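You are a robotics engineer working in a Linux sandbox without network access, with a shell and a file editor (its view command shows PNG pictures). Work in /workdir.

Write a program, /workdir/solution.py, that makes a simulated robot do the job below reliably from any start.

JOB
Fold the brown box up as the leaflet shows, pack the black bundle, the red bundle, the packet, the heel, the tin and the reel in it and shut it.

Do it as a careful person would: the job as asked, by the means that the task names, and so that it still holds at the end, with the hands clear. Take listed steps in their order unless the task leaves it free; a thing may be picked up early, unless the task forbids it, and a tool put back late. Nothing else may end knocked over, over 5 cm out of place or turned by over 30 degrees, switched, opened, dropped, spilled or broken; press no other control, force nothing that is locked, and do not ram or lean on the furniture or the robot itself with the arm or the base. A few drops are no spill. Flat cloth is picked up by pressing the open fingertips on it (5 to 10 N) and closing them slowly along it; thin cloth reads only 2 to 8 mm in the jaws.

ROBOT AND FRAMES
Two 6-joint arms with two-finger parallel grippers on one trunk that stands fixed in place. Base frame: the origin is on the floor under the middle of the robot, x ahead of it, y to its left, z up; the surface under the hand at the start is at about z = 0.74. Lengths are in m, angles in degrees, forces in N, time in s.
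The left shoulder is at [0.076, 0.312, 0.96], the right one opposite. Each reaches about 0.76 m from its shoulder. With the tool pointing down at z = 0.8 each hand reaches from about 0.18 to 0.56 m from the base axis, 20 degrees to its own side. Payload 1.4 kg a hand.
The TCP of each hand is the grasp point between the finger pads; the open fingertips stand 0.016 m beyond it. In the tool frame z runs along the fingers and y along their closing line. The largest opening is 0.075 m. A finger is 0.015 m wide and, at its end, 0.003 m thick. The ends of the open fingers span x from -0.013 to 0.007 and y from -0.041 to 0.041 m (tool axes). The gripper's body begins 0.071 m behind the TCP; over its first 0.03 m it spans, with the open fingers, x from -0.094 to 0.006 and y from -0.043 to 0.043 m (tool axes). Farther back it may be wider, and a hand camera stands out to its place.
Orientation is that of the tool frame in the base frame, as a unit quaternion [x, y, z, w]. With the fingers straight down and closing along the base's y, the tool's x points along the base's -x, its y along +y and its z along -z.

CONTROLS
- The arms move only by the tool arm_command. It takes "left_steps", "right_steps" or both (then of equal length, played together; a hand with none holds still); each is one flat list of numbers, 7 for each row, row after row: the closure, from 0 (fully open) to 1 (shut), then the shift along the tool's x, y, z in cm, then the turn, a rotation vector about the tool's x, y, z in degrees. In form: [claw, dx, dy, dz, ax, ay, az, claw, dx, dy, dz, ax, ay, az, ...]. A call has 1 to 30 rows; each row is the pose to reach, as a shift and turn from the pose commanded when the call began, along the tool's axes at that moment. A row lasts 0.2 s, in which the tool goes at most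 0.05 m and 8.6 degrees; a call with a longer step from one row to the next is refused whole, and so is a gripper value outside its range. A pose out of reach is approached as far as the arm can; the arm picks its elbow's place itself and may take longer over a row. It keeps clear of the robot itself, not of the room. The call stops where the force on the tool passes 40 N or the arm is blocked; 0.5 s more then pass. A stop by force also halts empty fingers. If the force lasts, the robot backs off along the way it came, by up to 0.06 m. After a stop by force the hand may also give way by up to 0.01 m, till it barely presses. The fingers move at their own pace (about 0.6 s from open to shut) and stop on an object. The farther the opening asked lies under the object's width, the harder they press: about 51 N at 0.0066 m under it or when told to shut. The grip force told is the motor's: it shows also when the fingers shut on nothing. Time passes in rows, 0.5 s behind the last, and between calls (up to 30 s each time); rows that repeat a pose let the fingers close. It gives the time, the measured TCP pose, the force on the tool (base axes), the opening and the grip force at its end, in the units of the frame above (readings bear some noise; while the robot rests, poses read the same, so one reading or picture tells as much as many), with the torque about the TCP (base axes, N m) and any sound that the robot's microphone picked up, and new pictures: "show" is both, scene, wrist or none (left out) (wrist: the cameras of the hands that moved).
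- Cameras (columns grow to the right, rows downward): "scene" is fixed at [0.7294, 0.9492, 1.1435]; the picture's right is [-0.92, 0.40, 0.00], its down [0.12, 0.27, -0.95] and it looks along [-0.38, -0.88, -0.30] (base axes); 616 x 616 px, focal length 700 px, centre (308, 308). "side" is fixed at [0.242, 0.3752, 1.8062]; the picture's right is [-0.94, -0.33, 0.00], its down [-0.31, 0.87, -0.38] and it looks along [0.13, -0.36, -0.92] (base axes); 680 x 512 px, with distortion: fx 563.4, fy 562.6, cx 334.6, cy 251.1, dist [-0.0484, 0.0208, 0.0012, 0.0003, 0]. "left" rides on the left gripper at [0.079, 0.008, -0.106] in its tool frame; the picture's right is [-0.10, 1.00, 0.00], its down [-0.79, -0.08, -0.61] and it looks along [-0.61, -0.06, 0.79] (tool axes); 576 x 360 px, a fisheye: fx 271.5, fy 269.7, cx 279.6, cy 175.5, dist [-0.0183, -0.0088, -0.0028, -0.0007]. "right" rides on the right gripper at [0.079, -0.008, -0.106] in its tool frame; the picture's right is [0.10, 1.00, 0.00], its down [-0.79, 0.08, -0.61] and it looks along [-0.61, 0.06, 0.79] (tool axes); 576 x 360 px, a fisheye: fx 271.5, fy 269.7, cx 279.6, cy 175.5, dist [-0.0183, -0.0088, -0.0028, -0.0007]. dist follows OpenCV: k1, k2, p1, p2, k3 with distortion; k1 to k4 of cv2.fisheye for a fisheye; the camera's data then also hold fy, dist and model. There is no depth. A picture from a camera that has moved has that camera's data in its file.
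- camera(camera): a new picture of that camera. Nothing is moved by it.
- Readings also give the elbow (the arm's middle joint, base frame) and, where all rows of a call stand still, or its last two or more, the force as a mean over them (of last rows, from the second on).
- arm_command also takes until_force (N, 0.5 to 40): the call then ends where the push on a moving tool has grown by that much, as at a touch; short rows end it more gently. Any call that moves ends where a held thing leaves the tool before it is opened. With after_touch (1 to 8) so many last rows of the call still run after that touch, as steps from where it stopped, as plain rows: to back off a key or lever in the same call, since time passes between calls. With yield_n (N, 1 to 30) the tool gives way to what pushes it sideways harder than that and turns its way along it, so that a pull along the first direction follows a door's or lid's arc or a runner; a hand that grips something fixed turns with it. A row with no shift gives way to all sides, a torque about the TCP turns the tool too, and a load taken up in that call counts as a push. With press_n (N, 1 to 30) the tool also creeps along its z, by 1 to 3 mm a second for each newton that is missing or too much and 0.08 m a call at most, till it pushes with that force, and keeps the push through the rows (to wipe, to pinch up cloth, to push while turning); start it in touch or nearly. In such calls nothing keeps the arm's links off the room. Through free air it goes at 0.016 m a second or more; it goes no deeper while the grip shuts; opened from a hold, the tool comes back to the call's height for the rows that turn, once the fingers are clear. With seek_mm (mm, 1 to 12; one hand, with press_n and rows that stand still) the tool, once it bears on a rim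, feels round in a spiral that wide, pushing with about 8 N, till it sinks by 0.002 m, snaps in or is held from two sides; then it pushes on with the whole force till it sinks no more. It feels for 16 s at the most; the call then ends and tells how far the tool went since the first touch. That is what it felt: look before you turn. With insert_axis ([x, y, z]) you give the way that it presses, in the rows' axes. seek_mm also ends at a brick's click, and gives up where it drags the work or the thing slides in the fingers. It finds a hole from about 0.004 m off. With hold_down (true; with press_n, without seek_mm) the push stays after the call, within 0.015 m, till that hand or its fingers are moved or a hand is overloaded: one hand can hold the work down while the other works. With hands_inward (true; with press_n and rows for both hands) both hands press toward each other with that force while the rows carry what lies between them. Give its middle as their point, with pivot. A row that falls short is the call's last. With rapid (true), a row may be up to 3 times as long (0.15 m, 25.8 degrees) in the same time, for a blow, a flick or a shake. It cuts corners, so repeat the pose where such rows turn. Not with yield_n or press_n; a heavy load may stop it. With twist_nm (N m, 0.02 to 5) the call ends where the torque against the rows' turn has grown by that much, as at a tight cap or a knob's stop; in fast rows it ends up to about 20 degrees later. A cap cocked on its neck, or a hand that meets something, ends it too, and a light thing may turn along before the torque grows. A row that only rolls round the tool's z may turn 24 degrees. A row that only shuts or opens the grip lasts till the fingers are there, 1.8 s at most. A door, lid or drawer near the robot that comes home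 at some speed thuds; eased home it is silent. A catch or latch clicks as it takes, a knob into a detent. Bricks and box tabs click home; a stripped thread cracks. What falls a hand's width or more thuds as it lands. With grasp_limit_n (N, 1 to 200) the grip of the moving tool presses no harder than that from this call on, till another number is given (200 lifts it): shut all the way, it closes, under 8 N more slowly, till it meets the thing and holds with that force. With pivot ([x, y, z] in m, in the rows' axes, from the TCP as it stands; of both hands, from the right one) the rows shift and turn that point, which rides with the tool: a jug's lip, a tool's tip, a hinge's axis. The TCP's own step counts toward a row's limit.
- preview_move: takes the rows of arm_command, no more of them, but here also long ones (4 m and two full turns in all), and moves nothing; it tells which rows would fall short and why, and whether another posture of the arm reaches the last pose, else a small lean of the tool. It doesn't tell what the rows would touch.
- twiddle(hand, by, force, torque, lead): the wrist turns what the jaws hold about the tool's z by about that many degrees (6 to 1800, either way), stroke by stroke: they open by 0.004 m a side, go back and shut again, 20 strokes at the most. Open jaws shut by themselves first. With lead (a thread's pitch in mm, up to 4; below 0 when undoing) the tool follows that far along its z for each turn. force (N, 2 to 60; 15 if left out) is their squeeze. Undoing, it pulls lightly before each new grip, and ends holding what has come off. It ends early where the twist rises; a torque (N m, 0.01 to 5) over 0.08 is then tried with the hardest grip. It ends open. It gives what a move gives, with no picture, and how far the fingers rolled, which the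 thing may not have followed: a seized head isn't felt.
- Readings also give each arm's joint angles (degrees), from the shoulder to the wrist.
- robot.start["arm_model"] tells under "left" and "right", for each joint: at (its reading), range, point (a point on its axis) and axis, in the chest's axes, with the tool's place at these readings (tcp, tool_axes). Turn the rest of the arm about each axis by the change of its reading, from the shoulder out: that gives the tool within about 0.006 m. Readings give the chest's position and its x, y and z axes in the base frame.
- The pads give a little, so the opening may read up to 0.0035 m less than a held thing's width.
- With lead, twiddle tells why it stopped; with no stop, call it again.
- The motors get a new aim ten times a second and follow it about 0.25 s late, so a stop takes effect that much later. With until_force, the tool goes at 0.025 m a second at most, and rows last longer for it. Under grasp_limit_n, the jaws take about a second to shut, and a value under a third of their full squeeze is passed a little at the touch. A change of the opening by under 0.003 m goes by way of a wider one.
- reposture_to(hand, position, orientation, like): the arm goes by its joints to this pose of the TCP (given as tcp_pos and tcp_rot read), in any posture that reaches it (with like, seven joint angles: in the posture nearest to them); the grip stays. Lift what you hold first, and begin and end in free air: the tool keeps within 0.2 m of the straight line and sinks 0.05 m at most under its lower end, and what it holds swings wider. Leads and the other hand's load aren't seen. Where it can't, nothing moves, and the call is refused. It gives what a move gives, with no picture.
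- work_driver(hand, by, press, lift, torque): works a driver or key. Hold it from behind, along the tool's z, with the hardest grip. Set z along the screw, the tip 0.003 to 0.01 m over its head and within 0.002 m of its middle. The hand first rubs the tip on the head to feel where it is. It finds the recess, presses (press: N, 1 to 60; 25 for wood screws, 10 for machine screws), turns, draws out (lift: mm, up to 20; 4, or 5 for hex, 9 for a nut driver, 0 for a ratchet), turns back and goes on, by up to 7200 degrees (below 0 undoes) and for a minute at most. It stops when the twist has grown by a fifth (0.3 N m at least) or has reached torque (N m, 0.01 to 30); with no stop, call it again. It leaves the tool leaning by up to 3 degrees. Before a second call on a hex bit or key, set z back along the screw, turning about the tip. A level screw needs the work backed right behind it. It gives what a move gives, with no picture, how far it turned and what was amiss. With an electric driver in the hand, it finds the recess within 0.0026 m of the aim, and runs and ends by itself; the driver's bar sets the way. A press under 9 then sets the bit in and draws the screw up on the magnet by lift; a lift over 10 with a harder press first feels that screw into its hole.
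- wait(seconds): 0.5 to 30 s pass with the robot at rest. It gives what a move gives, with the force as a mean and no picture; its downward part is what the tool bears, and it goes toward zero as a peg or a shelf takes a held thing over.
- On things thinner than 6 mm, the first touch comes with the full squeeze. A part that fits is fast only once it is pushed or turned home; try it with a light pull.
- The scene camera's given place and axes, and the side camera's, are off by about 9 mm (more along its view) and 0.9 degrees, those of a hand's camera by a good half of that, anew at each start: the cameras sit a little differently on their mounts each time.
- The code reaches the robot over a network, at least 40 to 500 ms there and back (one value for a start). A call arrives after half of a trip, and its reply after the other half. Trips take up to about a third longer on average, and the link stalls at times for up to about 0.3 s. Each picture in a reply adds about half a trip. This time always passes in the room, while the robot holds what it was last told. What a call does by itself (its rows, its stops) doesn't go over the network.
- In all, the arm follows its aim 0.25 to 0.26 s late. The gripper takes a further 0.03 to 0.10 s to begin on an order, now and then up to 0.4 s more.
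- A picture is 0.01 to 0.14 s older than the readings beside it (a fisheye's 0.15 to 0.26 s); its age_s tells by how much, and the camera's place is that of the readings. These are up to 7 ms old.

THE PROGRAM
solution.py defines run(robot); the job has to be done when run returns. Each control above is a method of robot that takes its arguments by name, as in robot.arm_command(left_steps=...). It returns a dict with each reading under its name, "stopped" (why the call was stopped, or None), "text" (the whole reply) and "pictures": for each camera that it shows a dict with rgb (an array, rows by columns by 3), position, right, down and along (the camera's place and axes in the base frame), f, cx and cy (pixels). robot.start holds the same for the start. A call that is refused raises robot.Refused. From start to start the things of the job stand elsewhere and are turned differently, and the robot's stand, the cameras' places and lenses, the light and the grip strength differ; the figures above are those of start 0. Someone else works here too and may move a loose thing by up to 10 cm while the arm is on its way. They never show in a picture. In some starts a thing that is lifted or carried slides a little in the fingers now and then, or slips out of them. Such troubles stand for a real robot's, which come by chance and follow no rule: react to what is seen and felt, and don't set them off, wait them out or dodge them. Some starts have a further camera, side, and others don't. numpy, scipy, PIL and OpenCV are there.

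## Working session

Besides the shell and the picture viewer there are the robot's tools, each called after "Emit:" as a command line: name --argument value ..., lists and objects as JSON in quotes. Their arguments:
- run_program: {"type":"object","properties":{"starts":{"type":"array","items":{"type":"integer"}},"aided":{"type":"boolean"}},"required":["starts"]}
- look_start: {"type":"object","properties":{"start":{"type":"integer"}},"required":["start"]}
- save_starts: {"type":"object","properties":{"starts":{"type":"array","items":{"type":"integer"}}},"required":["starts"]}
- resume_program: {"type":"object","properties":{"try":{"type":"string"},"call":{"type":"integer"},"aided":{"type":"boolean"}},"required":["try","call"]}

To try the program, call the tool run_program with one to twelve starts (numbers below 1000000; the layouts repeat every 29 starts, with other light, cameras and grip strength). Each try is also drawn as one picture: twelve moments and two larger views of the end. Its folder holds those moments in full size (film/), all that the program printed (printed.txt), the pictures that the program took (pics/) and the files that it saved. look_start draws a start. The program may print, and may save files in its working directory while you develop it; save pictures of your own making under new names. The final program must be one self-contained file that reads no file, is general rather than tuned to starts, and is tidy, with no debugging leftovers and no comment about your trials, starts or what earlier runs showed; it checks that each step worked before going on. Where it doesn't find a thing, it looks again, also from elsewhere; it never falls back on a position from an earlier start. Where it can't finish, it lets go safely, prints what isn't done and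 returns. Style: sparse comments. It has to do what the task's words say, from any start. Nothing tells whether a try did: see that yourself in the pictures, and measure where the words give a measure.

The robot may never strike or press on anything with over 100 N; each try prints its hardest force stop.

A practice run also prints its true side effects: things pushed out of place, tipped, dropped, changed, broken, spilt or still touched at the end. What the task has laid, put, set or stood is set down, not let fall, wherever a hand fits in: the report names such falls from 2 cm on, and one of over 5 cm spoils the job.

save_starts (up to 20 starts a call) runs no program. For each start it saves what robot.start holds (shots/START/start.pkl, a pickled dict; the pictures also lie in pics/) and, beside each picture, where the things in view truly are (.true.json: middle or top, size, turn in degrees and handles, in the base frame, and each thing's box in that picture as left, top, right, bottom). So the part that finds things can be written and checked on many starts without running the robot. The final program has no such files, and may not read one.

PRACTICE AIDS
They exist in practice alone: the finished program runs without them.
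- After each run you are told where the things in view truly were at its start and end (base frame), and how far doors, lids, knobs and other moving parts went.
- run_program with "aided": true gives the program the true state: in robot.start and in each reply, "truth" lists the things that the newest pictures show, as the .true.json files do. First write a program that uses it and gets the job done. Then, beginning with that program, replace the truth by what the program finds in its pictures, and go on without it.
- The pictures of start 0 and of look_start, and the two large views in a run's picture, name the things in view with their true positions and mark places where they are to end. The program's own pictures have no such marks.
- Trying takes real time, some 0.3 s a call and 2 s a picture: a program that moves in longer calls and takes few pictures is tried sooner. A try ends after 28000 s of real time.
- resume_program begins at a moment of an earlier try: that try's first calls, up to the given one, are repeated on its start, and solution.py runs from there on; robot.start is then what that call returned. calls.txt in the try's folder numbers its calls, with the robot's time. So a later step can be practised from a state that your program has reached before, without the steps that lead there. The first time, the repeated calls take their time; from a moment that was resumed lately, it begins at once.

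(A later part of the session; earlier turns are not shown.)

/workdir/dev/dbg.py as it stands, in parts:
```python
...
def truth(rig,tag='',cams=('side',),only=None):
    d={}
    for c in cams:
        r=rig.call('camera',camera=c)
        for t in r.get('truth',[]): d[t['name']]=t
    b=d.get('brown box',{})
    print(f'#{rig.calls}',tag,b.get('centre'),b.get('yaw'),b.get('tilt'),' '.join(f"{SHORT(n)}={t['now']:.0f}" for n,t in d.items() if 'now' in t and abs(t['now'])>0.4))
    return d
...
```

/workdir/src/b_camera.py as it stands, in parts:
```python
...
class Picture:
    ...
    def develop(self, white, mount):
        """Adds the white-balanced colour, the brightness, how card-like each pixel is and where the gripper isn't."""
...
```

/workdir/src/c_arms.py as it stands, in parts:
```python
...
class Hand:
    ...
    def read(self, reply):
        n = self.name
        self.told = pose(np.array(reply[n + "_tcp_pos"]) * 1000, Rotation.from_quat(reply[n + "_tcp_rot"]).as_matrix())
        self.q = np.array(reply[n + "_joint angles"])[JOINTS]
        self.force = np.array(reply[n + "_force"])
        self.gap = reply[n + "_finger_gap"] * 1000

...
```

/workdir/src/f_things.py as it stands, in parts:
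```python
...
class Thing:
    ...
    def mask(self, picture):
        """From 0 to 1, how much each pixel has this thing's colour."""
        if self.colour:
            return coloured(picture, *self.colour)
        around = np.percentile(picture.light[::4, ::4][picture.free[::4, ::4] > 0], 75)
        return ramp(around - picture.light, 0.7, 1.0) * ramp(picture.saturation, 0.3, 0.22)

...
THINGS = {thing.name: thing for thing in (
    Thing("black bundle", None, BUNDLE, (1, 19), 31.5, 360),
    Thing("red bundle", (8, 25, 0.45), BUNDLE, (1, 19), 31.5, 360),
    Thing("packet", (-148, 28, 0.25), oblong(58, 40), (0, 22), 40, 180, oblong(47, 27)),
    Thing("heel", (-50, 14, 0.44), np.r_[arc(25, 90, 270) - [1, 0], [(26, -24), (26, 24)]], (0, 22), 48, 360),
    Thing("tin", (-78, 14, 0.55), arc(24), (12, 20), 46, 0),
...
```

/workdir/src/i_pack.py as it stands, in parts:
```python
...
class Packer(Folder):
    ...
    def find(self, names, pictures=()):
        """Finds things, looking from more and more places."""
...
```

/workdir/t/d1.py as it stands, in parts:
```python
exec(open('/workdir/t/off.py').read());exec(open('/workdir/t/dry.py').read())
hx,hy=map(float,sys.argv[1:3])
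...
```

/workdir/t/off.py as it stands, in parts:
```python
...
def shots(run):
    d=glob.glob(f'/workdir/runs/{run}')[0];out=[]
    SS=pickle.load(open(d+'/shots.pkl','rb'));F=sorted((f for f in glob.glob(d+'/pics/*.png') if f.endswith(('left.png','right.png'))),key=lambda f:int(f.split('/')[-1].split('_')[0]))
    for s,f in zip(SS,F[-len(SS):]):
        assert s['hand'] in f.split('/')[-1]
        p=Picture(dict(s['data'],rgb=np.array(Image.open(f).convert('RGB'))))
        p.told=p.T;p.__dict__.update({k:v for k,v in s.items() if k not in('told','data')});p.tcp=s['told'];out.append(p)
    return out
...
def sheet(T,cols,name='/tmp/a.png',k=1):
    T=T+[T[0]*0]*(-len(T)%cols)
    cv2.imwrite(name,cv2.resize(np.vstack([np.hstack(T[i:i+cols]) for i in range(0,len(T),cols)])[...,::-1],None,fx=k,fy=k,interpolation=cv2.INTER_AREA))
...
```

```bash
cd /workdir && cat src/h_fold.py src/d_box.py
```

```text
# ---- folding

SIDE_LEANS = leans((90, 10, 45, 180), (135, 10, 25, 180))
EAR_LEANS = {"front": leans((0, 0, 44, 95), (45, 6, 34, 90), (90, 12, 10, 80), (150, 8, -12, 80)),
             "back": leans((0, 0, 28, 180), (90, -6, 5, 180), (150, -3, -10, 160))}
ROLL_LEAN = lean(0, 25, 90)
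EDGE_GRIPS = {"wing": ((244, 128), (-0.6, -1), (-1, 0)), "flap": ((301, 36), (-1, -0.6), (0, 1))}


class Folder(Worker):
    """Card springs back by some 40 %, so every crease is folded well past the angle at which it is to rest."""
    home = grip = None

    def pinch_ear(self, hand):
        """Grips the flat back ear across its width, one finger in the slit beside it."""
        H, gap = self.hands[hand], 58

        def spot(z):
            return self.at(hand, [96, 103, z], *lean(25, 0.5), TIP - Y * gap / 2)

        self.travel(hand, spot(16), gap)
        for _ in range(5):
            self.look(hand, near=True)
            self.go(hand, Step(spot(8), gap, pace=4))
            self.look(hand, near=True)
            self.attempt(hand, Step(spot(0), pace=3), Step(spot(0), push=-8 * Z, rows=2))
            for opening, rows in ((53, 1), (49, 1), (45.7, 1), (42.5, 3), (39, 1)):
                self.attempt(hand, Step(None, opening, push=-8 * Z, rows=rows))
            if H.gap > 41.3:
                return self.go(hand, Step(None, 30, push=-6 * Z, rows=2), Step(pose(Z) @ H.T, rows=2))
            self.go(hand, Step(pose(14 * Z) @ H.goal, pace=4), Step(spot(16), gap, rows=3))
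        raise Failed("the ear could not be gripped")

    def side_up(self, hand):
        H, name, other = self.hands[hand], hand + " side", OTHER[hand]
        if self.angles[name] < 12:
            self.pinch_ear(hand)
            self.hold(other, -5, 45, 18, 25)
            crease = apply(self.frame(hand), MIRROR[hand] * [0, 106.5, MID])
            path = [about(crease, SIDE[hand] * self.box[:3, 0], a) @ H.T for a in (8, 16, 24, 32, 40, 48, 30)]
            self.go(hand, *[Step(T, pace=4) for T in path], Step(None, 52, rows=3))
            self.go(hand, Step(H.goal @ pose(-30 * Z), pace=6))
            self.expect(9, {name: 18})
        else:
            self.hold(other, -5, 45, 18, 25)
        self.look(near=True)
        if self.angles[name] < 10:
            raise Failed("the side wall stayed flat")
        T = self.against(hand, name, {}, (10, 147), *SIDE_LEANS(self.angles[name]), 4)[0]
        self.travel(hand, pose(self.way(hand, [0, 22, 3])) @ T, 0, height=70)
        self.go(hand, Step(T, pace=6))
        self.push_over(hand, name, (10, 145), SIDE_LEANS, 138, 5.5, 70)
        self.expect(10, {name: 75})
        self.let_up(hand, 50)
        self.park(hand)
        self.let_up(other)

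    def ear_in(self, hand, which):
        name, wall, leaning = f"{hand} {which} ear", hand + " side", EAR_LEANS[which]
        spot, end = ((122, 128), 160) if which == "back" else ((-122, 128), 146)
        T = self.against(hand, name, {}, spot, *leaning(self.angles[name]), 16)[0]
        self.travel(hand, pose(self.way(hand, rot(X, self.angles[wall]) @ Y * 40)) @ T, 0, height=80)
        self.look(near=True)
        side = self.angles[wall]
        self.go(hand, Step(self.against(hand, name, {}, spot, *leaning(self.angles[name]), 16)[0], pace=10))
        self.push_over(hand, name, spot, leaning, end, 1.3, 55,
                       lambda a: {wall: side + np.interp(a, [0, 10, 40, 90, 150], [0, 18, 18, 4, -3])})
        self.expect(14, {name: 0.57 * end})
        self.expect(7, {wall: side - 4})
        self.let_up(hand, 45)

    def ears_in(self, hand):
        self.hold(OTHER[hand], 112, 42, 15, 22)
        for which, least in EARS.items():
            if self.angles[f"{hand} {which} ear"] < least:
                self.ear_in(hand, which)
        self.park(hand)
        self.let_up(OTHER[hand], 60)

    def take_wall(self, hand):
        """Grips a side wall deep down and stands it upright."""
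        H, name = self.hands[hand], hand + " side"

        def at(least=0.0):
            return self.grip_on(hand, name, {name: max(least, self.angles[name])}, (26, 121), (0.14, -1), (-1, 0))

        self.travel(hand, at() @ pose(-50 * Z), 30, height=125)
        self.look(near=True)
        self.go(hand, Step(at(), pace=8), Step(at(), 0, rows=4))
        self.check_grip(hand, 1, 5)
        self.go(hand, Step(at(86), pace=6))
        self.grip = inv(self.box) @ H.goal
        self.expect(4, {name: 86})

    def check_grip(self, hand, least, most):
        if not least < self.hands[hand].gap < most:
            raise Failed(f"the {hand} hand missed its grip")

    def raise_front(self, hand):
        """Lifts the nose of the box for the hand to grip the front strip, and lowers it while the strip is held up."""
        other, y = OTHER[hand], 10

        def held(lift, back, front, bend, force):
            self.box = self.home @ about(318.7 * X, Y, lift) @ about(79 * X, Y, back)
            T = self.grip_on(hand, "inner", dict(front=front, top=bend / 2, inner=bend / 2), (-157, y), (1, -0.47), (0, 1))
            push = rot(Y, lift + back + front) @ Z * force
            return Step(T, push=push, pace=12), Step(self.box @ self.grip, push=-push - Z * force, pace=12)

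        def under(back, front, force, away=0.0):
            self.box = self.home @ about(79 * X, Y, back)
            T, normal = self.against(hand, "inner", dict(front=front, top=0, inner=0), (-160, y),
                                     rot(Y, -back) @ lean(6, 25)[0], Y, away)
            return Step(T, push=normal * force, pace=8), Step(self.box @ self.grip, push=-Z * 2.5 * force, pace=8)

        def both(at, keys):
            self.rig.move(**dict(zip((hand, other), zip(*(at(*key) for key in keys)))))

        self.offset[hand] = np.eye(4)
        if self.angles["front"] < 35:
            self.go(other, held(0, 5, 0, 0, 0)[1], held(14, 10, 0, 0, 0)[1])
            straight, T = (held(14, 10, self.angles["front"], bend, 0)[0].T for bend in (0, 20))
            self.travel(hand, pose(-40 * straight[:3, 2]) @ T, 66, height=215, pace=14)
            self.go(hand, Step(T, pace=12), Step(T, 0, rows=5))
            self.check_grip(hand, 1, 5)
            both(held, between([(14, 10, 0, 20, 0), (10, 11, 22, 18, 3), (0, 13, 66, 12, 3), (0, 12, 92, 10, 3)], 4))
            both(held, [(0, 14, 60, 4, 0)])
            self.let_go(hand, 30, 40)
            self.go(hand, Step(under(14, 46, 0, 9)[0].T @ pose(-45 * Z), 0, pace=15))
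        else:
            self.go(other, under(14, 0, 0)[1])
            self.travel(hand, under(14, self.angles["front"], 0, 9)[0].T @ pose(-45 * Z), 0, height=160)
        self.go(hand, Step(under(14, max(46, self.angles["front"]), 0, 9)[0].T, pace=10))
        both(under, np.linspace((14, max(52, self.angles["front"]), 1), (0, 78, 3), 4))
        self.expect(6, dict(front=74, top=3, inner=3))

    def pin_wall(self, hand):
        """Stands the gripped wall upright and presses it on the table."""
        turn = about(apply(self.box, MIRROR[hand] * [0, 106.5, MID]), SIDE[hand] * self.box[:3, 0], 4)
        self.go(hand, Step(turn @ self.hands[hand].goal, pace=5), Step(None, push=-22 * Z, rows=3))

    def roll_front(self, hand, y=15):
        """Rolls the inner wall over the ears with the far finger; the near one backs the front wall at the end."""
        H = self.hands[hand]

        def spot(total):
            top = min(90, total * 0.55)
            F = frames(dict(front=90, top=top, inner=total - top))["inner"]
            P = apply(F, [-134.8 - np.interp(total, [0, 40, 90, 130, 180], [39, 40, 41, 38, 34]), y, 0])
            return P - X * np.interp(total, [0, 15, 90, 130], [5, 3, 1.5, 0]), F[:3, 2]

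        def step(total, force, slack, rows):
            P, normal = spot(total)
            gap = max(0, (45 if total < 90 else P[0] + 80.5) + slack)
            push = self.way(hand, normal * force * [1 if total < 90 else 0.3, 1, 1])
            return Step(self.at(hand, P, *ROLL_LEAN, TIP + Y * gap / 2), gap, push, pace=6, rows=rows)

        for a in np.linspace(self.angles["front"], 90, 3)[1:]:
            T, normal = self.against(hand, "inner", dict(front=a), (-166, y), *ROLL_LEAN)
            self.go(hand, Step(T, push=normal * 3, pace=6))
        self.go(hand, step(0, 3, 10, 6))
        self.expect(3, dict(front=90))
        self.expect(40, dict(top=50, inner=10))
        path, total, force = np.array([spot(t)[0] for t in range(181)]), 0, 5.0
        for _ in range(20):
            aim = min(total + 20, 140)
            self.go(hand, step(aim, force, np.interp(aim, [110, 140], [10, 3]), 2))
            total = np.linalg.norm((path - self.where(hand, TIP + Y * H.gap / 2))[:, ::2], axis=1).argmin()
            force = np.clip(force + (aim - total - 4) * 0.15, 3, 16)
            if total > 130:
                break
        else:
            raise Failed("the inner wall does not pass the ears")
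        for total in (150, 165, 180):
            self.attempt(hand, step(total, force, -1, 3))
        self.attempt(hand, Step(None, 3, rows=2))
        self.expect(4, dict(top=80, inner=100))
        self.expect(3, {f"{h} side": 89 for h in HANDS} | {f"{h} front ear": 90 for h in HANDS})

    def latch_front(self, hand, y=15):
        """Squeezes the double wall and wipes it downward, so that the tabs sink into the bottom."""
        for _ in range(4):
            T = self.at(hand, [self.where(hand)[0], y, 22], *ROLL_LEAN)
            self.attempt(hand, Step(T, 15, pace=6), Step(None, 0, rows=3), squeeze=200)
            self.check_grip(hand, 6, 13)
            for force in (12, 18, 24, 28):
                if self.rig.clicks < 2:
                    self.attempt(hand, Step(None, 0, push=-force * Z, rows=3), squeeze=10)
            self.attempt(hand, Step(None, 15, rows=3), squeeze=200)
            if self.rig.clicks >= 2:
                break

    def front_up(self):
        self.take_wall("right")
        self.raise_front("left")
        self.pin_wall("right")
        self.look(near=True)
        self.roll_front("left")
        self.latch_front("left")
        self.attempt("left", Step(None, 24, rows=2))
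        self.go("left", Step(self.at("left", [-76, 15, 80], *ROLL_LEAN), pace=12))
        self.let_go("right")

    def take_front(self, hand):
        """Grips the front wall, leaning out of the other hand's way."""
        def at(z):
            return self.at(hand, [-75.7, 80, z], *lean(0, 44, 90))

        self.travel(hand, at(71), 40, height=90)
        self.look(near=True)
        self.go(hand, Step(at(71), pace=10), Step(at(26), pace=10), Step(at(26), 0, rows=4))
        self.check_grip(hand, 6, 13)
        self.look(near=True)
        self.grip = inv(self.frame(hand)) @ self.hands[hand].T

    def placed(self, hand, x=0.0, y=0.0, yaw=0.0):
        return on_table(self.home[0, 3] + x, 0.3 * self.home[1, 3] + SIDE[hand] * y, SIDE[hand] * yaw)

    def shift_box(self, hand, target):
        """Slides the box by the hand that grips it."""
        T = target @ self.grip
        self.go(hand, Step(self.hands[hand].T, rows=2), Step(T, pace=7), Step(T, push=-4 * Z, rows=2))
        self.box = target

    def edge_pose(self, hand, panel, back, lid, fold):
        return self.grip_on(hand, panel, {"back": back, "lid": lid, panel: fold}, *EDGE_GRIPS[panel.split()[-1]])

    def take_edge(self, hand, panel, height, tipped=False):
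        """Grips a wing or the flap, with the jaws turned a little the way it is to fold."""
        def at(away):
            now = self.angles["back"], self.angles["lid"]
            straight, T = (self.edge_pose(hand, panel, *now, self.angles[panel] + a) for a in (0, 28))
            return pose(-away * straight[:3, 2]) @ T

        self.travel(hand, at(40), 70, height=height)
        self.look(near=True, tipped=tipped)
        self.go(hand, Step(at(40), pace=10), Step(at(0), pace=10), Step(at(0), 0, rows=5))
        self.check_grip(hand, 1, 5)
        self.expect(40, {panel: self.angles[panel] + 28})

    def carry(self, hand, panel, *keys):
        """Leads a gripped panel through rows of: box x, y and yaw, back wall, lid, fold. The other hand leads the box."""
        B = inv(self.placed(hand)) @ self.box
        now = B[0, 3], SIDE[hand] * B[1, 3], SIDE[hand] * heading(B[:3, 0]), *map(self.angles.get, ("back", "lid", panel))
        steps, holds = [], []
        for a, b in zip((now, *keys), keys):
            for key in between([a, b], int(np.abs(np.subtract(b, a)).max() / 8) + 1):
                self.box = self.placed(hand, *key[:3])
                steps.append(Step(self.edge_pose(hand, panel, *key[3:]), pace=16))
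                holds.append(Step(self.box @ self.grip, push=-4 * Z, pace=16))
        self.rig.move(**{hand: steps, OTHER[hand]: holds})

    def back_up(self, hand):
        """The other hand tips the box for this one to take its wing, and lowers it while the lid is drawn upright."""
        other, first, wing = OTHER[hand], flat(self.box), hand + " wing"

        def at(yaw, tip, start=self.placed(hand)):
            turn = about(apply(start, -79 * X), Z, SIDE[hand] * yaw)
            return pose([yaw / 3, 0, min(tip / 2, 6)]) @ turn @ start @ about(-79 * X, Y, -tip)

        self.go(other, *[Step(at(34 * (t - 0.3) / 0.7, 30 * t, blend(first, self.placed(hand), t)) @ self.grip, pace=14)
                         for t in (0.3, 0.65, 1)])
        self.box = at(34, 30)
        self.expect(2.5, {n: self.angles[n] for n in ("back", "lid", "flap")})
        self.take_edge(hand, wing, 150, tipped=True)
        off, steps, holds = self.box @ inv(at(34, 30)), [], []
        for t, back, lid, force in zip((0.2, 0.4, 0.6, 0.8, 1, 1, 1, 1), (14, 28, 42, 56, 70, 85, 98, 108),
                                       (-2, -4, -6, -8, -10, -13, -16, -18), (1.3, 2, 2.4, 2.7, 3, 4, 5, 5.5)):
            B = at(34 - 14 * back / 108, 30 * (1 - t))
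            self.box = blend(off @ B, B, t)
            push = self.box[:3, :3] @ rot(Y, -back) @ Z * force
            steps.append(Step(self.edge_pose(hand, wing, back, lid, 28), push=push, pace=16))
            holds.append(Step(B @ self.grip, push=-push / 2 - 14 * t * t * Z, pace=16))
        self.rig.move(**{hand: steps, other: holds})
        self.rig.move(**{hand: [Step(self.edge_pose(hand, wing, 60, 0, 28), pace=16)],
                         other: [Step(B @ self.grip, push=-5 * Z)]})
        self.expect(25, dict(back=60, lid=0))

    def wing_in(self, hand):
        other, wing, first = OTHER[hand], hand + " wing", self.angles["back"] < 20
        self.take_front(other)
        if first:
            self.back_up(hand)
        else:
            self.shift_box(other, self.placed(hand, -5, 0, 12))
            self.take_edge(hand, wing, 170)
        self.carry(hand, wing, (5, 0, 0, 45, 62 if first else 45, max(50, self.angles[wing])), (30, 10, -18, 45, 45, 120),
                   (45, 20, -30, 45, 52, 166), (25, 10, -18, 42, 36, 120), (5, 0, -5, 40, 32, 90))
        self.let_go(hand, 40)
        self.expect(8, {"back": 35, "lid": 18, wing: 87})
        self.park(hand)
        self.shift_box(other, self.placed(hand))
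        self.let_go(other, 40)

    def flap_in(self):
        self.take_front("right")
        self.shift_box("right", self.placed("left", -40, 0, 36))
        self.take_edge("left", "flap", 200)
        self.carry("left", "flap", (-10, 0, 15, 20, 8, 140), (-5, 0, 15, 34, 16, 74))
        self.let_go("left", 40)
        self.expect(8, dict(back=27, lid=18, flap=70))
        self.park("left")
        self.shift_box("right", self.placed("left", -5))
        self.let_go("right", 40)


EARS = {"front": 70, "back": 85}


# ---- the box as hinged panels: parent, a point of the crease, its axis, outline on the flat blank

def mirrored(half):
    return half + [(x, -y) for x, y in half[::-1]]


PANELS = {
    "bottom": (None, None, None, mirrored([(-79, 106.5), (79, 106.5)])),
    "front": ("bottom", (-79, 0), Y, mirrored([(-128.2, 107), (-79, 107)])),
    "top": ("front", (-128.2, 0), Y, mirrored([(-134.8, 103), (-128.2, 103)])),
    "inner": ("top", (-134.8, 0), Y, mirrored([(-181.4, 100.4), (-134.8, 103)])),
    "back": ("bottom", (79, 0), -Y, mirrored([(79, 106.5), (128.3, 106.5)])),
    "lid": ("back", (128.3, 0), -Y, mirrored([(128.3, 102.1), (277, 102.1)])),
    "flap": ("lid", (277, 0), -Y, mirrored([(277, 97.8), (318.7, 85.3)])),
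}
for _hand, _s in SIDE.items():
    for _part, _parent, _at, _axis, _outline in (
            ("side", "bottom", (0, 106.5), _s * X, [(-76, 106.5), (-76, 155.7), (76, 155.7), (76, 106.5)]),
            ("front ear", _hand + " side", (-75.7, 0), Y,
             [(-134.7, 109.3), (-134.7, 144), (-114, 153.7), (-76, 153.7), (-76, 109.3)]),
            ("back ear", _hand + " side", (75.7, 0), -Y,
             [(76, 109.7), (76, 153.8), (112, 153.8), (131.9, 144), (131.9, 109.7)]),
            ("wing", "lid", (0, 102.1), _s * X,
             [(134, 102.1), (142, 117), (158, 131.4), (181, 143.5), (255.5, 143.5), (270, 102.1)])):
        PANELS[f"{_hand} {_part}"] = (_parent, (_at[0], _s * _at[1]), _axis, [(x, _s * y) for x, y in _outline][::_s])
HINGES = list(PANELS)[1:]
MID = 1.5                                               # half the card's thickness


def frames(angles):
    """For each panel, the motion from its place on the flat blank to its place at these fold angles."""
    out = {"bottom": np.eye(4)}
    for name in HINGES:
        parent, at, axis, _ = PANELS[name]
        out[name] = out[parent] @ about(np.array([*at, MID]), axis, angles.get(name, 0.0))
    return out


def depth_in(outline, P):
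    """How far points lie inside a convex, clockwise outline."""
    O = np.array(outline, float)
    E = unit(np.roll(O, -1, 0) - O)
    return (E[:, 1] * (P[..., None, 0] - O[:, 0]) - E[:, 0] * (P[..., None, 1] - O[:, 1])).min(-1)


def finger_points():
    """The skin of the shut fingers in the tool frame."""
    out = []
    for z in np.arange(15.0, -60, -1.5):
        flare = np.interp(-z, [-15, -9.5, 2, 22, 43, 55, 60], [-3, -8, -17, -30, -50, -75, -94])
        half = np.interp(-z, [-15, -12, 0, 12, 20, 50, 70], [2.7, 3.1, 5.3, 7.4, 10.5, 23, 25])
        out += [(x, s * half * np.interp(x, [-94, 7], [0.5, 1]), z) for x in np.linspace(7, flare, 8) for s in (1, -1)]
    return np.array(out)


FINGERS = finger_points()
```

```bash
cd /workdir && cat src/f_things.py t/dbg.py t/x2.py t/off.py
```

```text
# ---- seeing the things to pack

def oblong(length, width):
    return np.array([(1, 1), (1, -1), (-1, -1), (-1, 1)]) * [length / 2, width / 2]


def arc(radius, first=0, last=340):
    a = np.radians(np.arange(first, last + 1, 20))
    return radius * np.c_[np.cos(a), np.sin(a)]


def coloured(picture, hue, spread, least):
    stray = np.abs(wrap(picture.hue - hue))
    return ramp(stray, spread + 3, spread - 3) * ramp(picture.saturation, 0.85 * least, 1.15 * least)


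class Thing:
    """A thing's look: hue, its spread and the least saturation; the outline and heights of the coloured part; a white
    patch on top; the turn after which it looks the same. It is gripped across its y, where it is `width` wide."""

    def __init__(self, name, colour, outline, heights, width, period, patch=None):
        self.name, self.colour, self.width, self.period, self.height = name, colour, width, period, heights[-1]
        self.body = np.array([(*p, z) for p in outline for z in heights[:2]])
        self.patch = None if patch is None else np.array([(*p, self.height) for p in patch])
        self.radius = np.linalg.norm(outline, axis=1).max()

    def mask(self, picture):
        """From 0 to 1, how much each pixel has this thing's colour."""
        if self.colour:
            return coloured(picture, *self.colour)
        around = np.percentile(picture.light[::4, ::4][picture.free[::4, ::4] > 0], 75)
        return ramp(around - picture.light, 0.7, 1.0) * ramp(picture.saturation, 0.3, 0.22)

    def drawn(self, picture, T, corner, size):
        """The pixels of a window that the coloured part covers when the thing stands at T."""
        image = np.zeros((2 * size[1], 2 * size[0]), np.uint8)
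        for points, value in ((self.body, 255), (self.patch, 0)):
            if points is not None:
                px = 2 * (picture.project(apply(T, points)) - corner) + 0.5
                cv2.fillConvexPoly(image, cv2.convexHull(np.int32(px * 16)), value, cv2.LINE_8, 4)
        return cv2.resize(image, tuple(size), interpolation=cv2.INTER_AREA) / np.float32(255)

    def fit(self, picture, mask, strips, place, level):
        """Slides and turns the thing over its colour: its pose, how well the two overlap, how many pixels show."""
        reach = picture.project(np.c_[arc(self.radius + 35) + place, np.full(18, level + self.height / 2)])
        corner = np.maximum(reach.min(0), 0).astype(int)
        size = np.minimum(reach.max(0), mask.shape[::-1]).astype(int) - corner
        if size.min() < 6:
            return None, 0, 0
        window = np.s_[corner[1]:corner[1] + size[1], corner[0]:corner[0] + size[0]]
        free = picture.free[window]
        colour = np.maximum(mask[window], strips[window]) * free
        vote = 2.4 * colour - free

        def standing(v):
            return pose([*v[:2], level], rot(Z, v[2]))

        def score(v):
            return (self.drawn(picture, standing(v), corner, size) * vote).sum()

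        best = []
        for yaw in np.arange(0, max(self.period, 1), 45):
            v = np.array([*place, yaw], float)
            now = score(v)
            for step in (8, 4, 2, 1, 0.5):
                moves = step * np.diag([1, 1, 57 / self.radius])[:3 if self.period else 2]
                for _ in range(6):
                    value, move = max(((score(v + m), m) for m in (*moves, *-moves)), key=lambda pair: pair[0])
                    if value <= now:
                        break
                    now, v = value, v + move
                if best and step == 4 and now < 0.8 * max(best)[0]:
                    break
            best.append((now, *v))
        T = standing(max(best)[1:])
        drawn = self.drawn(picture, T, corner, size)
        near = cv2.dilate(drawn, np.ones((int(size.min() / 5) | 1,) * 2))
        shown = (drawn * free).sum()
        overlap = (drawn * colour).sum() / (shown + ((near - drawn) * colour).sum() + 1)
        if "bundle" in self.name:
            overlap *= ramp(min((drawn * part[window]).sum() for part in (mask, strips * (1 - mask))) / (shown + 1), 0, 0.06)
        return T, overlap, shown * ramp(shown / (drawn.sum() + 1), 0.3, 1)

    def find(self, picture, allowed, level=TABLE):
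        """Where the thing may be in a picture: pose, overlap and pixels for each blob of its colour and size."""
        mask = self.mask(picture)
        strips = coloured(picture, *PINK) * ramp(picture.saturation, 0.45, 0.35) * ("bundle" in self.name)
        blobs = cv2.morphologyEx(np.uint8(np.maximum(mask, strips) * picture.free > 0.5), cv2.MORPH_CLOSE, np.ones((7, 7)))
        count, labels, stats, middles = cv2.connectedComponentsWithStats(blobs)
        own, pink = (np.bincount(labels.ravel(), part.ravel()) / (stats[:, 4] + 1) for part in (mask, strips))
        likely = (np.arange(count) > 0) & (own > 0.2) & (pink >= 0.03 * ("bundle" in self.name))
        out = []
        for area, middle in zip(stats[likely, 4], middles[likely]):
            p = picture.on_level(middle, level + 0.7 * self.height)
            usual = (self.radius * picture.f[0] / np.linalg.norm(p - picture.T[:3, 3])) ** 2
            if area > 30 and 0.2 < area / usual < 7 and allowed(p):
                out.append(self.fit(picture, mask, strips, p[:2], level))
        return [found for found in out if found[1] > 0.3]


TABLE_HALF = 320
PINK = (-12, 20, 0.12)
BUNDLE = mirrored([(-51, 10), (33, 16.5), (53, 16.5)])
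THINGS = {thing.name: thing for thing in (
    Thing("black bundle", None, BUNDLE, (1, 19), 31.5, 360),
    Thing("red bundle", (8, 25, 0.45), BUNDLE, (1, 19), 31.5, 360),
    Thing("packet", (-148, 28, 0.25), oblong(58, 40), (0, 22), 40, 180, oblong(47, 27)),
    Thing("heel", (-50, 14, 0.44), np.r_[arc(25, 90, 270) - [1, 0], [(26, -24), (26, 24)]], (0, 22), 48, 360),
    Thing("tin", (-78, 14, 0.55), arc(24), (12, 20), 46, 0),
    Thing("reel", (137, 28, 0.35), arc(16), (2, 28, 30), 33, 0, arc(17.5)))}


def find_thing(thing, pictures, allowed):
    """The pose that most of the pictures agree on, or None."""
    found = [f for picture in pictures for f in thing.find(picture, allowed) if f[1] > 0.5 and f[2] > 20]
    weights = np.array([overlap ** 4 * np.sqrt(pixels) for _, overlap, pixels in found])
    places = np.array([T[:3, 3] for T, _, _ in found])
    support = [weights[np.linalg.norm(places - p, axis=1) < 25].sum() + w for p, w in zip(places, weights)]
    return found[np.argmax(support)][0] if found else None


def table_middle(pictures, near):
    """The y of the table's middle, from its two sides."""
    ys = np.arange(-160, 161, 4.0) + near
    grid = np.stack(np.meshgrid(np.arange(280, 440, 8), np.arange(8, 45, 6), TABLE), -1).reshape(-1, 3)
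    total = np.zeros(len(ys))
    for picture in pictures:
        bright = np.percentile(picture.light[picture.free > 0], 80)
        plain = np.float32(ramp(picture.light - bright, -0.9, -0.4) * ramp(picture.saturation, 0.16, 0.08))
        for side in (1, -1):
            inner, outer = (picture.project(grid * [1, s * side, 1] + np.outer(ys + side * TABLE_HALF, Y)[:, None])
                            for s in (-1, 1))
            shown = sample(picture.free, inner) * sample(picture.free, outer)
            total += ((sample(plain, inner) - sample(plain, outer)) * shown).sum(1)
    return ys[total.argmax()]

import pickle, time as _time
np.set_printoptions(precision=1, suppress=True, linewidth=190)
SHORT = lambda n: n.replace('brown box ', '').replace('right ', 'R').replace('left ', 'L').replace('front ', 'f').replace('back ', 'b').replace('lid ', 'l').replace(' ', '')
KEY = lambda n: (lambda k: {'front wall': 'front', 'wall top': 'top', 'inner wall': 'inner', 'back wall': 'back', 'lid flap': 'flap'}.get(k, k))(n.replace('brown box ', '').replace('lid wing', 'wing'))
D = dict(calls=0, reply={}, shots=[], t0=_time.time(), pics=0)
_call = Rig.call
def _call2(self, control, **a):
    r = _call(self, control, **a); D['calls'] += 1; D['reply'] = r
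    for l in r['text'].split('\n'):
        if 'heard' in l: print('   SOUND', D['calls'], l[:120])
    return r
Rig.call = _call2
_picture = Rig.picture
def _picture2(self, name):
    p = _picture(self, name); r = D['reply']; D['pics'] += 1
    p.call = D['calls']; p.truth = {t['name']: t for t in r.get('truth', [])}
    D['shots'].append(dict(call=D['calls'], hand=name, T=p.T, q=p.q, way=p.way, gap=p.gap, truth=p.truth, told=self.hands[name].told, data={k: v for k, v in r['pictures'][name].items() if k != 'rgb'}, hands={h: (H.T, H.gap) for h, H in self.hands.items()}))
    return p
Rig.picture = _picture2
_send = Rig.send
def _send2(self, rows, *a):
    try: _send(self, rows, *a)
    except Stopped as e:
        print('   STOP', D['calls'], list(rows[0]), str(e)[:150]); raise
    for n in rows[0]:
        H = self.hands[n]; d = apart(H.sent, H.told)
        if np.linalg.norm(H.push) < 0.5 and (d[0] > 24 or d[1] > 7) and len(rows) < 30: print('   OFF', D['calls'], n, '%.0f mm %.1f deg' % d, H.q, H.force)
Rig.send = _send2
def finish():
    pickle.dump(D['shots'], open('shots.pkl', 'wb'))
    print('calls', D['calls'], 'pics', D['pics'], 'real %.0f' % (_time.time() - D['t0']), 'cpu %.0f' % _time.process_time(), 'start', _time.strftime('%H:%M:%S', _time.gmtime(D['t0'])))
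def true_box(tr):
    b = tr.get('brown box')
    if not b: return None
    R = rot(Z, b['yaw'] + 90)
    if b['tilt'] > 2: return pose(np.array(b['centre']) * 1000, R @ rot(Y, -b['tilt'])) @ pose(-1.2 * Z)
    return on_table(b['centre'][0] * 1000, b['centre'][1] * 1000, b['yaw'] + 90)
TR = {}
def status(tag='', keys=None):
    tr = {t['name']: t for t in D['reply'].get('truth', [])}; b = tr.get('brown box')
    print(f"#{D['calls']}", tag, b and f"({b['centre'][0]*1000:.0f},{b['centre'][1]*1000:.0f}) y{b['yaw']+90:.0f} t{b['tilt']}", ' '.join(f"{SHORT(KEY(n))}={t['now']:.0f}" for n, t in tr.items() if 'now' in t and abs(t['now']) > 2.5 and (keys is None or any(k in KEY(n) for k in keys))))
_look = Worker.look
def _look2(self, *a, **k):
    import sys
    n0 = len(D['shots']); prior = (self.box, dict(self.angles), dict(self.doubt))
    s = _look(self, *a, **k); tr = {}
    for p in s.pictures: tr.update(p.truth)
    for sh in D['shots'][n0:]: sh.update(look=(n0, prior, k), by=sys._getframe(1).f_code.co_name, cal={h: (H.mount, H.arm.error, self.white[h]) for h, H in self.hands.items()})
    B = true_box(tr); e = ''
    if B is not None:
        D.setdefault('M', self.box @ inv(B)); E = inv(D['M'] @ B) @ self.box
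        e = f"box err {E[:3,3].round().astype(int).tolist()} {heading(E[:3,0]):.0f}"
    A = {KEY(n): t['now'] for n, t in tr.items() if 'now' in t}
    print(f"#{D['calls']} look {sys._getframe(1).f_code.co_name} {''.join(p.hand[0] for p in s.pictures)} n{s.matched} s{s.share:.2f} {e}", ' '.join(f"{SHORT(n)}={A[n]:.0f}({self.angles[n]-A[n]:+.0f}{'?'*int(s.doubt[n]>4)})" for n in HINGES if n in A and (abs(self.angles[n] - A[n]) > 4 or prior[2][n] > 6)))
    return s
Worker.look = _look2
def trace(cls, *names, keys=None):
    for n in names:
        def wrapped(self, *a, _f=getattr(cls, n), _n=n, **k):
            try: r = _f(self, *a, **k)
            except Failed as e: status(f'!! {_n} {e}'); raise
            status(f"{_n} {' '.join(str(x) for x in a if isinstance(x, str))} g{self.hands['left'].gap:.1f}/{self.hands['right'].gap:.1f}", keys); return r
        setattr(cls, n, wrapped)
def save(j, name):
    r = j.rig.robot; j.rig.robot = None; pickle.dump(({k: v for k, v in vars(j).items() if k not in ('rig', 'hands')}, j.rig.clicks, {h: ({k: v for k, v in vars(H).items() if k != 'arm'}, vars(H.arm)) for h, H in j.hands.items()}, D.get('M')), open(name + '.pkl', 'wb')); j.rig.robot = r
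    print('== saved', name, 'at call', D['calls'], 't', D['reply'].get('time_s'))
def restore(cls, robot, path):
    import glob
    a, clicks, hands, D['M'] = pickle.load(open(glob.glob(f'/workdir/runs/{path}.pkl')[0], 'rb'))
    j = cls.__new__(cls); vars(j).update(a); j.rig = Rig.__new__(Rig); j.rig.robot, j.rig.clicks, j.rig.still = robot, clicks, False; j.hands = j.rig.hands = {}
    for h, (u, v) in hands.items():
        H = Hand.__new__(Hand); vars(H).update(u); H.arm = Arm.__new__(Arm); vars(H.arm).update(v); j.hands[h] = H; q = H.q; H.read(robot.start)
        if np.abs(q - H.q).max() > 2: print('restore mismatch', h, H.q - q)
    return j
trace(Packer,'slide_blank','bring','drag_nearer','pick',keys=())
trace(Folder,'pinch_ear','push_over',keys=('side','ear'))
trace(Folder,'take_wall','raise_front','roll_front','latch_front',keys=('front','top','inner','back'))
trace(Folder,'back_up','take_edge','carry',keys=('back','lid','wing','flap'))
def run(robot):
    j=Packer(robot)
    try:
        j.prepare();print('home',j.home[:2,3],'middle',j.middle,'edge',j.edge,{n:T is not None and apply(inv(j.home),T[:3,3])[:2].round().tolist() for n,T in j.places.items()});save(j,'a')
        for h in HANDS: j.side_up(h);j.park();j.look()
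        for h in HANDS[::-1]: j.ears_in(h);j.park();j.look()
        save(j,'c')
        j.front_up();j.park();j.look();save(j,'e')
        for h in HANDS[::-1]: j.wing_in(h);j.park();j.look()
        j.flap_in();j.park();j.look();save(j,'h')
    finally: finish()
import pickle,json,glob,sys
exec(''.join(open(f).read() for f in sorted(glob.glob('/workdir/src/*.py')))+open('/workdir/t/dbg.py').read())
from PIL import Image
from scipy.spatial import cKDTree
def start(s): return pickle.load(open(f'/workdir/shots/{s}/start.pkl','rb'))
ST=start(10);HH={h:Hand(h,ST) for h in HANDS}
def things(s):
    d={}
    for f in glob.glob(f'/workdir/shots/{s}/pics/*.true.json'):
        for t in json.load(open(f))['things']: d[t['name']]=t
    return d
def shots(run):
    d=glob.glob(f'/workdir/runs/{run}')[0];out=[]
    SS=pickle.load(open(d+'/shots.pkl','rb'));F=sorted((f for f in glob.glob(d+'/pics/*.png') if f.endswith(('left.png','right.png'))),key=lambda f:int(f.split('/')[-1].split('_')[0]))
    for s,f in zip(SS,F[-len(SS):]):
        assert s['hand'] in f.split('/')[-1]
        p=Picture(dict(s['data'],rgb=np.array(Image.open(f).convert('RGB'))))
        p.told=p.T;p.__dict__.update({k:v for k,v in s.items() if k not in('told','data')});p.tcp=s['told'];out.append(p)
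    return out
def _grid(lo,hi,d=6):
    return np.stack(np.meshgrid(*[np.linspace(a,b,max(2,int((b-a)/d)+1)) for a,b in zip(lo,hi)]),-1).reshape(-1,3)
def _cyl(a,b,r,d=8):
    u=unit(b-a);v=unit(np.cross(u,[.3,.5,.8]));w=np.cross(u,v);t=np.linspace(0,1,int(np.linalg.norm(b-a)/d)+2);ph=np.linspace(0,2*np.pi,int(6.3*r/d)+4)
    return (a+t[:,None,None]*(b-a)+r*(np.cos(ph)[:,None]*v+np.sin(ph)[:,None]*w)).reshape(-1,3)
_F=[]
for z in np.r_[15,12,np.arange(9,-70,-4)]:
    xl=np.interp(-z,[-15,-9.5,2,22,43,55,60,70],[-3,-8,-17,-30,-50,-75,-94,-94]);t=np.interp(-z,[-15,-12,0,12,20,50,70],[2,3.1,5.3,7.4,10.5,23,25])
    for x in np.linspace(7,xl,max(2,int((7-xl)/4))): _F+=[(x,0,z),(x,t*np.interp(x,[-94,7],[.5,1]),z)]
_F=np.array(_F)
def cloud(h,T,gap,q=None):
    arm=HH[h].arm;q,room=arm.solve(T,q);_,P,A=arm.chain(q)
    F=_F+[0,gap/2,0];F=np.r_[F,F*[1,-1,1]]
    C={'tip':F[F[:,2]>-10],'finger':F[F[:,2]<=-10],'body':np.r_[_grid([-94,-43,-95],[6,43,-71],8),_cyl(np.array([-44,0,-95.]),np.array([-44,0,-205.]),31)],
       'cam':np.r_[_grid([78,-20,-138],[108,20,-104]),_cyl(np.array([-14,0,-131.]),np.array([80,0,-127.]),5)]}
    C={k:apply(T,v) for k,v in C.items()}
    c=apply(T,[-44,0,-172.]);out=A[4]*np.sign(A[4]@(P[4]-c))
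    C['wrist']=np.r_[_cyl(c+out*35,c+out*100,36),_cyl(P[3]-A[3]*35,P[3]+A[3]*35,35),_cyl(P[3],P[2],30,14)]
    return C,q,room
def panel_dist(P,B,angles):
    out={}
    for n,F in frames(angles).items():
        v=apply(inv(B@F),P)-[0,0,MID];O=np.array(PANELS[n][3],float);E=np.roll(O,-1,0)-O
        t=np.clip(((v[:,None,:2]-O)*E).sum(-1)/(E*E).sum(-1),0,1);d=np.linalg.norm(v[:,None,:2]-O-t[...,None]*E,axis=-1).min(1)
        out[n]=np.hypot(np.where(depth_in(O,v)>0,0,d),v[:,2]).min()-MID
    return out
def check(tag,B,angles,near=12,**hands):
    cl={};s=tag
    for h,(T,gap) in hands.items():
        C,q,room=cloud(h,T,gap);cl[h]=np.concatenate(list(C.values()));s+=f' | {h[0].upper()} room {room:.0f}'+(f' q{q.round()}' if room<8 else '')
        for k,P in C.items():
            d=np.linalg.norm(np.maximum(np.abs(P-[40,0,830])-[120,420,30],0),axis=1).min()
            if d<near+8: s+=f' {k}-PLATE {d:.0f}'
            if k!='tip' and P[:,2].min()-740<near: s+=f' {k}-table {P[:,2].min()-740:.0f}'
            for n,d in panel_dist(P,B,angles).items():
                if d<(near if k!='tip' else 3): s+=f' {k}-{SHORT(n)} {d:.0f}'
    if len(cl)==2: s+=f" | apart {cKDTree(cl['left']).query(cl['right'])[0].min():.0f}"
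    print(s);return cl
def overlay(pic,C,angles,k=2,col=(255,0,0),im=None):
    im=cv2.resize(pic.rgb,None,fx=k,fy=k,interpolation=cv2.INTER_CUBIC) if im is None else im
    for n,F in frames(angles).items():
        O=np.array(PANELS[n][3],float);O=np.concatenate([np.linspace(a,b,12) for a,b in zip(O,np.roll(O,-1,0))])
        u=(pic.project(apply(F,np.c_[O,O[:,0]*0+MID]),C)+.5)*k-.5;cv2.polylines(im,[np.int32(u*16)],True,col,1,cv2.LINE_AA,4)
    return im
def sheet(T,cols,name='/tmp/a.png',k=1):
    T=T+[T[0]*0]*(-len(T)%cols)
    cv2.imwrite(name,cv2.resize(np.vstack([np.hstack(T[i:i+cols]) for i in range(0,len(T),cols)])[...,::-1],None,fx=k,fy=k,interpolation=cv2.INTER_AREA))
def old_shots(run):
    S=pickle.load(open(glob.glob(f'/workdir/runs/{run}*/shots.pkl')[0],'rb'));out=[];A=dict.fromkeys(HINGES,0.);B=None
    for i,s in enumerate(S):
        near=[t for u in S if abs(u['call']-s['call'])<=3 and all(apart(u['hands'][h][0],s['hands'][h][0])[0]<1 for h in HANDS) for t in u['truth']]
        known=set()
        for t in near:
            if 'now' in t: A[KEY(t['name'])]=t['now'];known.add(KEY(t['name']))
            if t['name']=='brown box': b=t;B=pose(np.array(b['centre'])*1000,rot(Z,b['yaw']+90)@rot(Y,-b['tilt']*(b['tilt']>3)))@pose(-1.2*Z);known.add('box')
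        if s['C'] is not None:
            p=Picture(s['pic']);p.T=s['C'];p.hand=s['cam'];p.A=dict(A);p.B=B;p.known=known;p.call=s['call'];p.truth={t['name']:t for t in s['truth']};p.gap=s['hands'][p.hand][1];p.tool=s['hands'][p.hand][0];out.append(p)
    return out
def white_of(P):
    c=np.concatenate([np.log(cv2.blur(p.rgb,(3,3))[:230:2,40:-40:2].reshape(-1,3)+3.) for p in P]);t=c[:,::2]-c[:,1:2];t=t[c[:,1]>np.log(60)]
    m=CARD.copy()
    for r in (.16,.1,.06,.04,.04): m=np.median(t[np.linalg.norm(t-m,axis=1)<r],0)
    return m-CARD
def draw_fit(F,i=0,k=2):
    p=F.pictures[i];im=cv2.resize(p.rgb,None,fx=k,fy=k,interpolation=cv2.INTER_CUBIC);im[cv2.resize(p.free,None,fx=k,fy=k)<.5]//=2
    e=F.edges()[i]
    if len(e.index):
        sc=e.score(np.tile([-.7,0,.7],(len(e.index),1))).max(1)
        for px,o,s in zip(e.px,e.outline,sc):
            u=np.int32(((px+.5)*k-.5)*16);cv2.line(im,tuple(map(int,u[0])),tuple(map(int,u[-1])),((0,200,0) if o else (0,80,255)) if s>.35 else ((255,0,0) if o else (255,0,255)),1,cv2.LINE_AA,4)
    return im
def cal_shots(s):
    B,c=pickle.load(open('/workdir/t/cal073.pkl','rb'))[s];P=shots(f'073_start{s}');st=start(s);H={h:Hand(h,st) for h in HANDS}
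    for h in HANDS: H[h].mount=c[h][0];H[h].arm.set_error(c[h][1])
    for p in P:
        T=H[p.hand].arm.real(p.q,p.way);p.T=T@c[p.hand][0];p.tip=apply(T,TIP);p.develop(c[p.hand][2],c[p.hand][0])
    return B,P
YAW0={'black bundle':90,'red bundle':90,'packet':0,'heel':90,'tin':0,'reel':0}
```

```bash
cd /workdir && cat src/b_camera.py | sed -n 1,119p; grep -v "^#.*look" runs/074_start2/printed.txt | head -30 | cut -c1-200; ls runs/074_start2/pics | tail -30 | tr '\n' ' '
```

```text
# ---- hand cameras

class Picture:
    def __init__(self, data):
        self.rgb = data["rgb"]
        self.f = np.array([data["f"], data.get("fy", data["f"])])
        self.c = np.array([data["cx"], data["cy"]])
        self.k = np.asarray(data["dist"], float)
        axes = np.array([data["right"], data["down"], data["along"]]).T
        self.T = pose(np.asarray(data["position"]) * 1000, Rotation.from_matrix(axes).as_matrix())

    def project(self, P, T=None):
        v = apply(inv(self.T if T is None else T), P)
        r = np.linalg.norm(v[..., :2], axis=-1, keepdims=True) + 1e-9
        t = np.minimum(np.arctan2(r, v[..., 2:]), 1.45)
        return v[..., :2] / r * t * np.polyval([*self.k[::-1], 1], t * t) * self.f + self.c

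    def rays(self, px):
        seen = (np.asarray(px, float) - self.c) / self.f
        t = d = np.linalg.norm(seen, axis=-1, keepdims=True) + 1e-9
        for _ in range(6):
            t = d / np.polyval([*self.k[::-1], 1], np.minimum(t, 1.45) ** 2)
        return np.concatenate([seen / d * np.sin(t), np.cos(t)], -1) @ self.T[:3, :3].T

    def on_level(self, px, z):
        rays = self.rays(px)
        return self.T[:3, 3] + rays * (z - self.T[2, 3]) / np.minimum(rays[..., 2:], -0.02)

    def inside(self, px, rim=3):
        h, w = self.rgb.shape[:2]
        ok = (px[..., 0] > rim) & (px[..., 0] < w - 1 - rim) & (px[..., 1] > rim) & (px[..., 1] < h - 1 - rim)
        return ok & (np.linalg.norm((px - self.c) / self.f, axis=-1) < 1.03)

    def develop(self, white, mount):
        """Adds the white-balanced colour, the brightness, how card-like each pixel is and where the gripper isn't."""
        tint, self.light = colours(self.rgb)
        tint = (tint - white).astype(np.float32)
        self.hue, self.saturation = np.degrees(np.arctan2(tint[..., 1], tint[..., 0])), np.linalg.norm(tint, axis=-1)
        brown, stray = tint @ CARD / (CARD @ CARD), np.abs(tint @ unit(CARD[::-1] * [1, -1]))
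        self.card = (ramp(brown, 0.2, 0.9) * ramp(brown, 2.1, 1.7) * ramp(stray, 0.13, 0.07)).astype(np.float32)
        hidden = np.zeros(self.light.shape, np.uint8)
        for s in (1, -1):
            for part in zip(FINGER_SHADOW[:-1], FINGER_SHADOW[1:]):
                P = [(x, s * (self.gap / 2 + y), z) for z, back, half in part for x, y in ((7, 0), (7, half), (back, 0))]
                cv2.fillConvexPoly(hidden, cv2.convexHull(np.int32(self.project(P, mount))), 1)
        cv2.fillPoly(hidden, [np.int32(self.project(BODY_SHADOW, mount))], 1)
        rows, columns = np.indices(hidden.shape)
        self.free = (self.inside(np.stack([columns, rows], -1)) & (cv2.dilate(hidden, np.ones((7, 7))) == 0)
                     ).astype(np.float32)


CARD = np.array([0.175, -0.23])                         # tint: logs of red and of blue over green
FINGER_SHADOW = [(15, -3, 3), (0, -16, 5.5), (-20, -28, 10.5), (-50, -60, 23), (-62, -90, 25)]
BODY_SHADOW = [(7, y, -62) for y in range(-54, 55, 18)] + [(7, 54, -140), (7, 0, -140), (7, -54, -140)]


def ramp(v, zero, one):
    return np.clip((v - zero) / (one - zero), 0, 1)


def colours(rgb):
    logs = np.log(cv2.GaussianBlur(rgb.astype(np.float32), (0, 0), 0.6) + 3)
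    return logs[..., ::2] - logs[..., 1:2], logs[..., 1]


def find_white(pictures):
    """A camera's colour cast: the tint that is common both as the light table and, shifted, as the card."""
    tint, light = (np.concatenate([part[:230:2, ::2].reshape(115 * part.shape[1] // 2, -1) for part in parts])
                   for parts in zip(*(colours(p.rgb) for p in pictures)))
    bins = np.arange(-0.405, 0.41, 0.01)
    table, card = (cv2.GaussianBlur(np.histogram2d(*t.T, bins=bins)[0], (0, 0), 1.5)
                   for t in (tint[light[:, 0] > np.log(100)], tint[light[:, 0] > np.log(60)] - CARD))
    return bins[list(np.unravel_index(np.argmax(table * card), table.shape))] + 0.005


def sample(image, px):
    grid = px.reshape(len(px), -1, 2).astype(np.float32)
    return cv2.remap(image, grid, None, cv2.INTER_LINEAR).reshape(px.shape[:-1] + image.shape[2:])


def peak(score):
    """Sub-sample place and height of the maximum of each row."""
    rows = np.arange(len(score))
    k = np.clip(score.argmax(1), 1, score.shape[1] - 2)
    a, b, c = score[rows, k - 1], score[rows, k], score[rows, k + 1]
    return k + np.clip(0.5 * (a - c) / np.minimum(a - 2 * b + c, -1e-6), -1, 1), b


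FINGER_OUTER = [(7, 40.6, 12), (7, 42.8, 0), (7, 44.9, -12), (7, 48.0, -20), (7, 60.6, -50)]
FINGER_INNER = [(5.5, 37.5, 14), (-3.1, 37.5, 14.1), (-8, 37.5, 9.5), (-17.4, 37.5, -1.6), (-30.5, 37.5, -22.5)]


def fit_mount(pictures, mount):
    """Where the hand camera sits on the tool, from the outline of the open fingers."""
    P, D, side = [], [], []
    for line, out in ((FINGER_OUTER, 1), (FINGER_INNER, -1)):
        for a, b in zip(np.array(line[:-1], float), np.array(line[1:], float)):
            for t in np.arange(0, 1, 1.5 / np.linalg.norm(b - a)):
                for hand in HANDS:
                    P.append((a + t * (b - a)) * MIRROR[hand])
                    D.append(unit(b - a) * MIRROR[hand])
                    side.append(SIDE[hand] * out)
    P, D, side, pic = np.array(P), np.array(D), np.array(side), pictures[0]
    grey = np.mean([p.rgb.max(-1) for p in pictures], 0).astype(np.float32)
    coarse = np.log(cv2.GaussianBlur(grey, (0, 0), 0.6) + 20)
    x, sigma = np.zeros(6), np.array([5, 5, 5, 0.4, 0.4, 0.4])
    for reach in (30, 16, 8, 4, 3):
        px = pic.project(P, mount @ nudge(x))
        along = unit(pic.project(P + 0.1 * D, mount @ nudge(x)) - px)
        normal = np.c_[along[:, 1], -along[:, 0]] * side[:, None]
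        steps = np.arange(-reach - 1, reach + 1.1, 0.5)
        line = sample(coarse if reach > 4 else grey, px[:, None] + normal[:, None] * steps[:, None])
        found = px + normal * (peak(line[:, 4:] - line[:, :-4])[0] / 2 - reach)[:, None]
        for _ in range(5):
            x = robust_step(lambda v: ((pic.project(P, mount @ nudge(v)) - found) * normal).sum(1), x, sigma,
                            max(0.7, reach / 5))
    return mount @ nudge(x)
#76 pick left reel g61.0/74.7 (409,34) y31 t0 
#88 pick left reel g61.0/74.7 (409,34) y31 t0 
#100 pick left reel g61.0/74.7 (409,34) y31 t0 
#112 pick left reel g61.1/74.7 (409,34) y31 t0 
#124 pick left reel g60.8/74.7 (409,34) y31 t0 
#136 pick left reel g61.2/74.7 (409,34) y31 t0 
#148 pick left reel g60.9/74.7 (409,34) y31 t0 
#148 !! bring the reel could not be moved (409,34) y31 t0 
calls 148 pics 83 real 357 cpu 41 start 01:57:47
Traceback (most recent call last):
  File "solution.py", line 1713, in run
    j.prepare();print('home',j.home[:2,3],'middle',j.middle,'edge',j.edge,{n:T is not None and apply(inv(j.home),T[:3,3])[:2].round().tolist() for n,T in j.places.items()});save(j,'a')
    ~~~~~~~~~^^
  File "solution.py", line 1620, in prepare
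    self.bring(name, lambda hand: spot, 45)
    ~~~~~~~~~~^^^^^^^^^^^^^^^^^^^^^^^^^^^^^
  File "solution.py", line 1691, in wrapped
    try: r = _f(self, *a, **k)
             ~~^^^^^^^^^^^^^^^
  File "solution.py", line 1546, in bring
    raise Failed(f"the {name} could not be moved")
<run_path>.Failed: the reel could not be moved
150_left.json 150_left.png 153_left.json 153_left.png 154_right.json 154_right.png 156_left.json 156_left.png 157_right.json 157_right.png 160_left.json 160_left.png 161_right.json 161_right.png 163_left.json 163_left.png 167_left.json 167_left.png 168_right.json 168_right.png 170_left.json 170_left.png 171_right.json 171_right.png 173_left.json 173_left.png 174_right.json 174_right.png 177_left.json 177_left.png 
```

```bash
cd /workdir && cat > /tmp/v.py <<'E'
exec(open('/workdir/t/off.py').read())
P=shots('074_start2')
g=[p for p in P if p.call in (76,)]
print([(p.call,p.hand) for p in P[40:50]])
p=g[0];c=[q for q in P if hasattr(q,'cal')][0].cal
p.tip=None;p.develop(c['left'][2],c['left'][0])
t=THINGS['reel'];m=t.mask(p)
print(p.truth.get('reel'))
print([(f[0][:2,3],round(f[1],2),round(f[2])) for f in t.find(p,lambda x:True)])
sheet([p.rgb,np.uint8(np.dstack([m*255,p.free*80,m*255]))],2)
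E
python3 /tmp/v.py
```

```text
[(76, 'left'), (79, 'left'), (80, 'right'), (82, 'left'), (83, 'right'), (85, 'left'), (86, 'right'), (88, 'left'), (91, 'left'), (92, 'right')]
{'name': 'reel', 'centre': [0.445, 0.285, 0.755], 'size': [0.035, 0.035, 0.03], 'yaw': 174.0, 'tilt': 0, 'foot_top_z': [0.74, 0.77]}
[]
```

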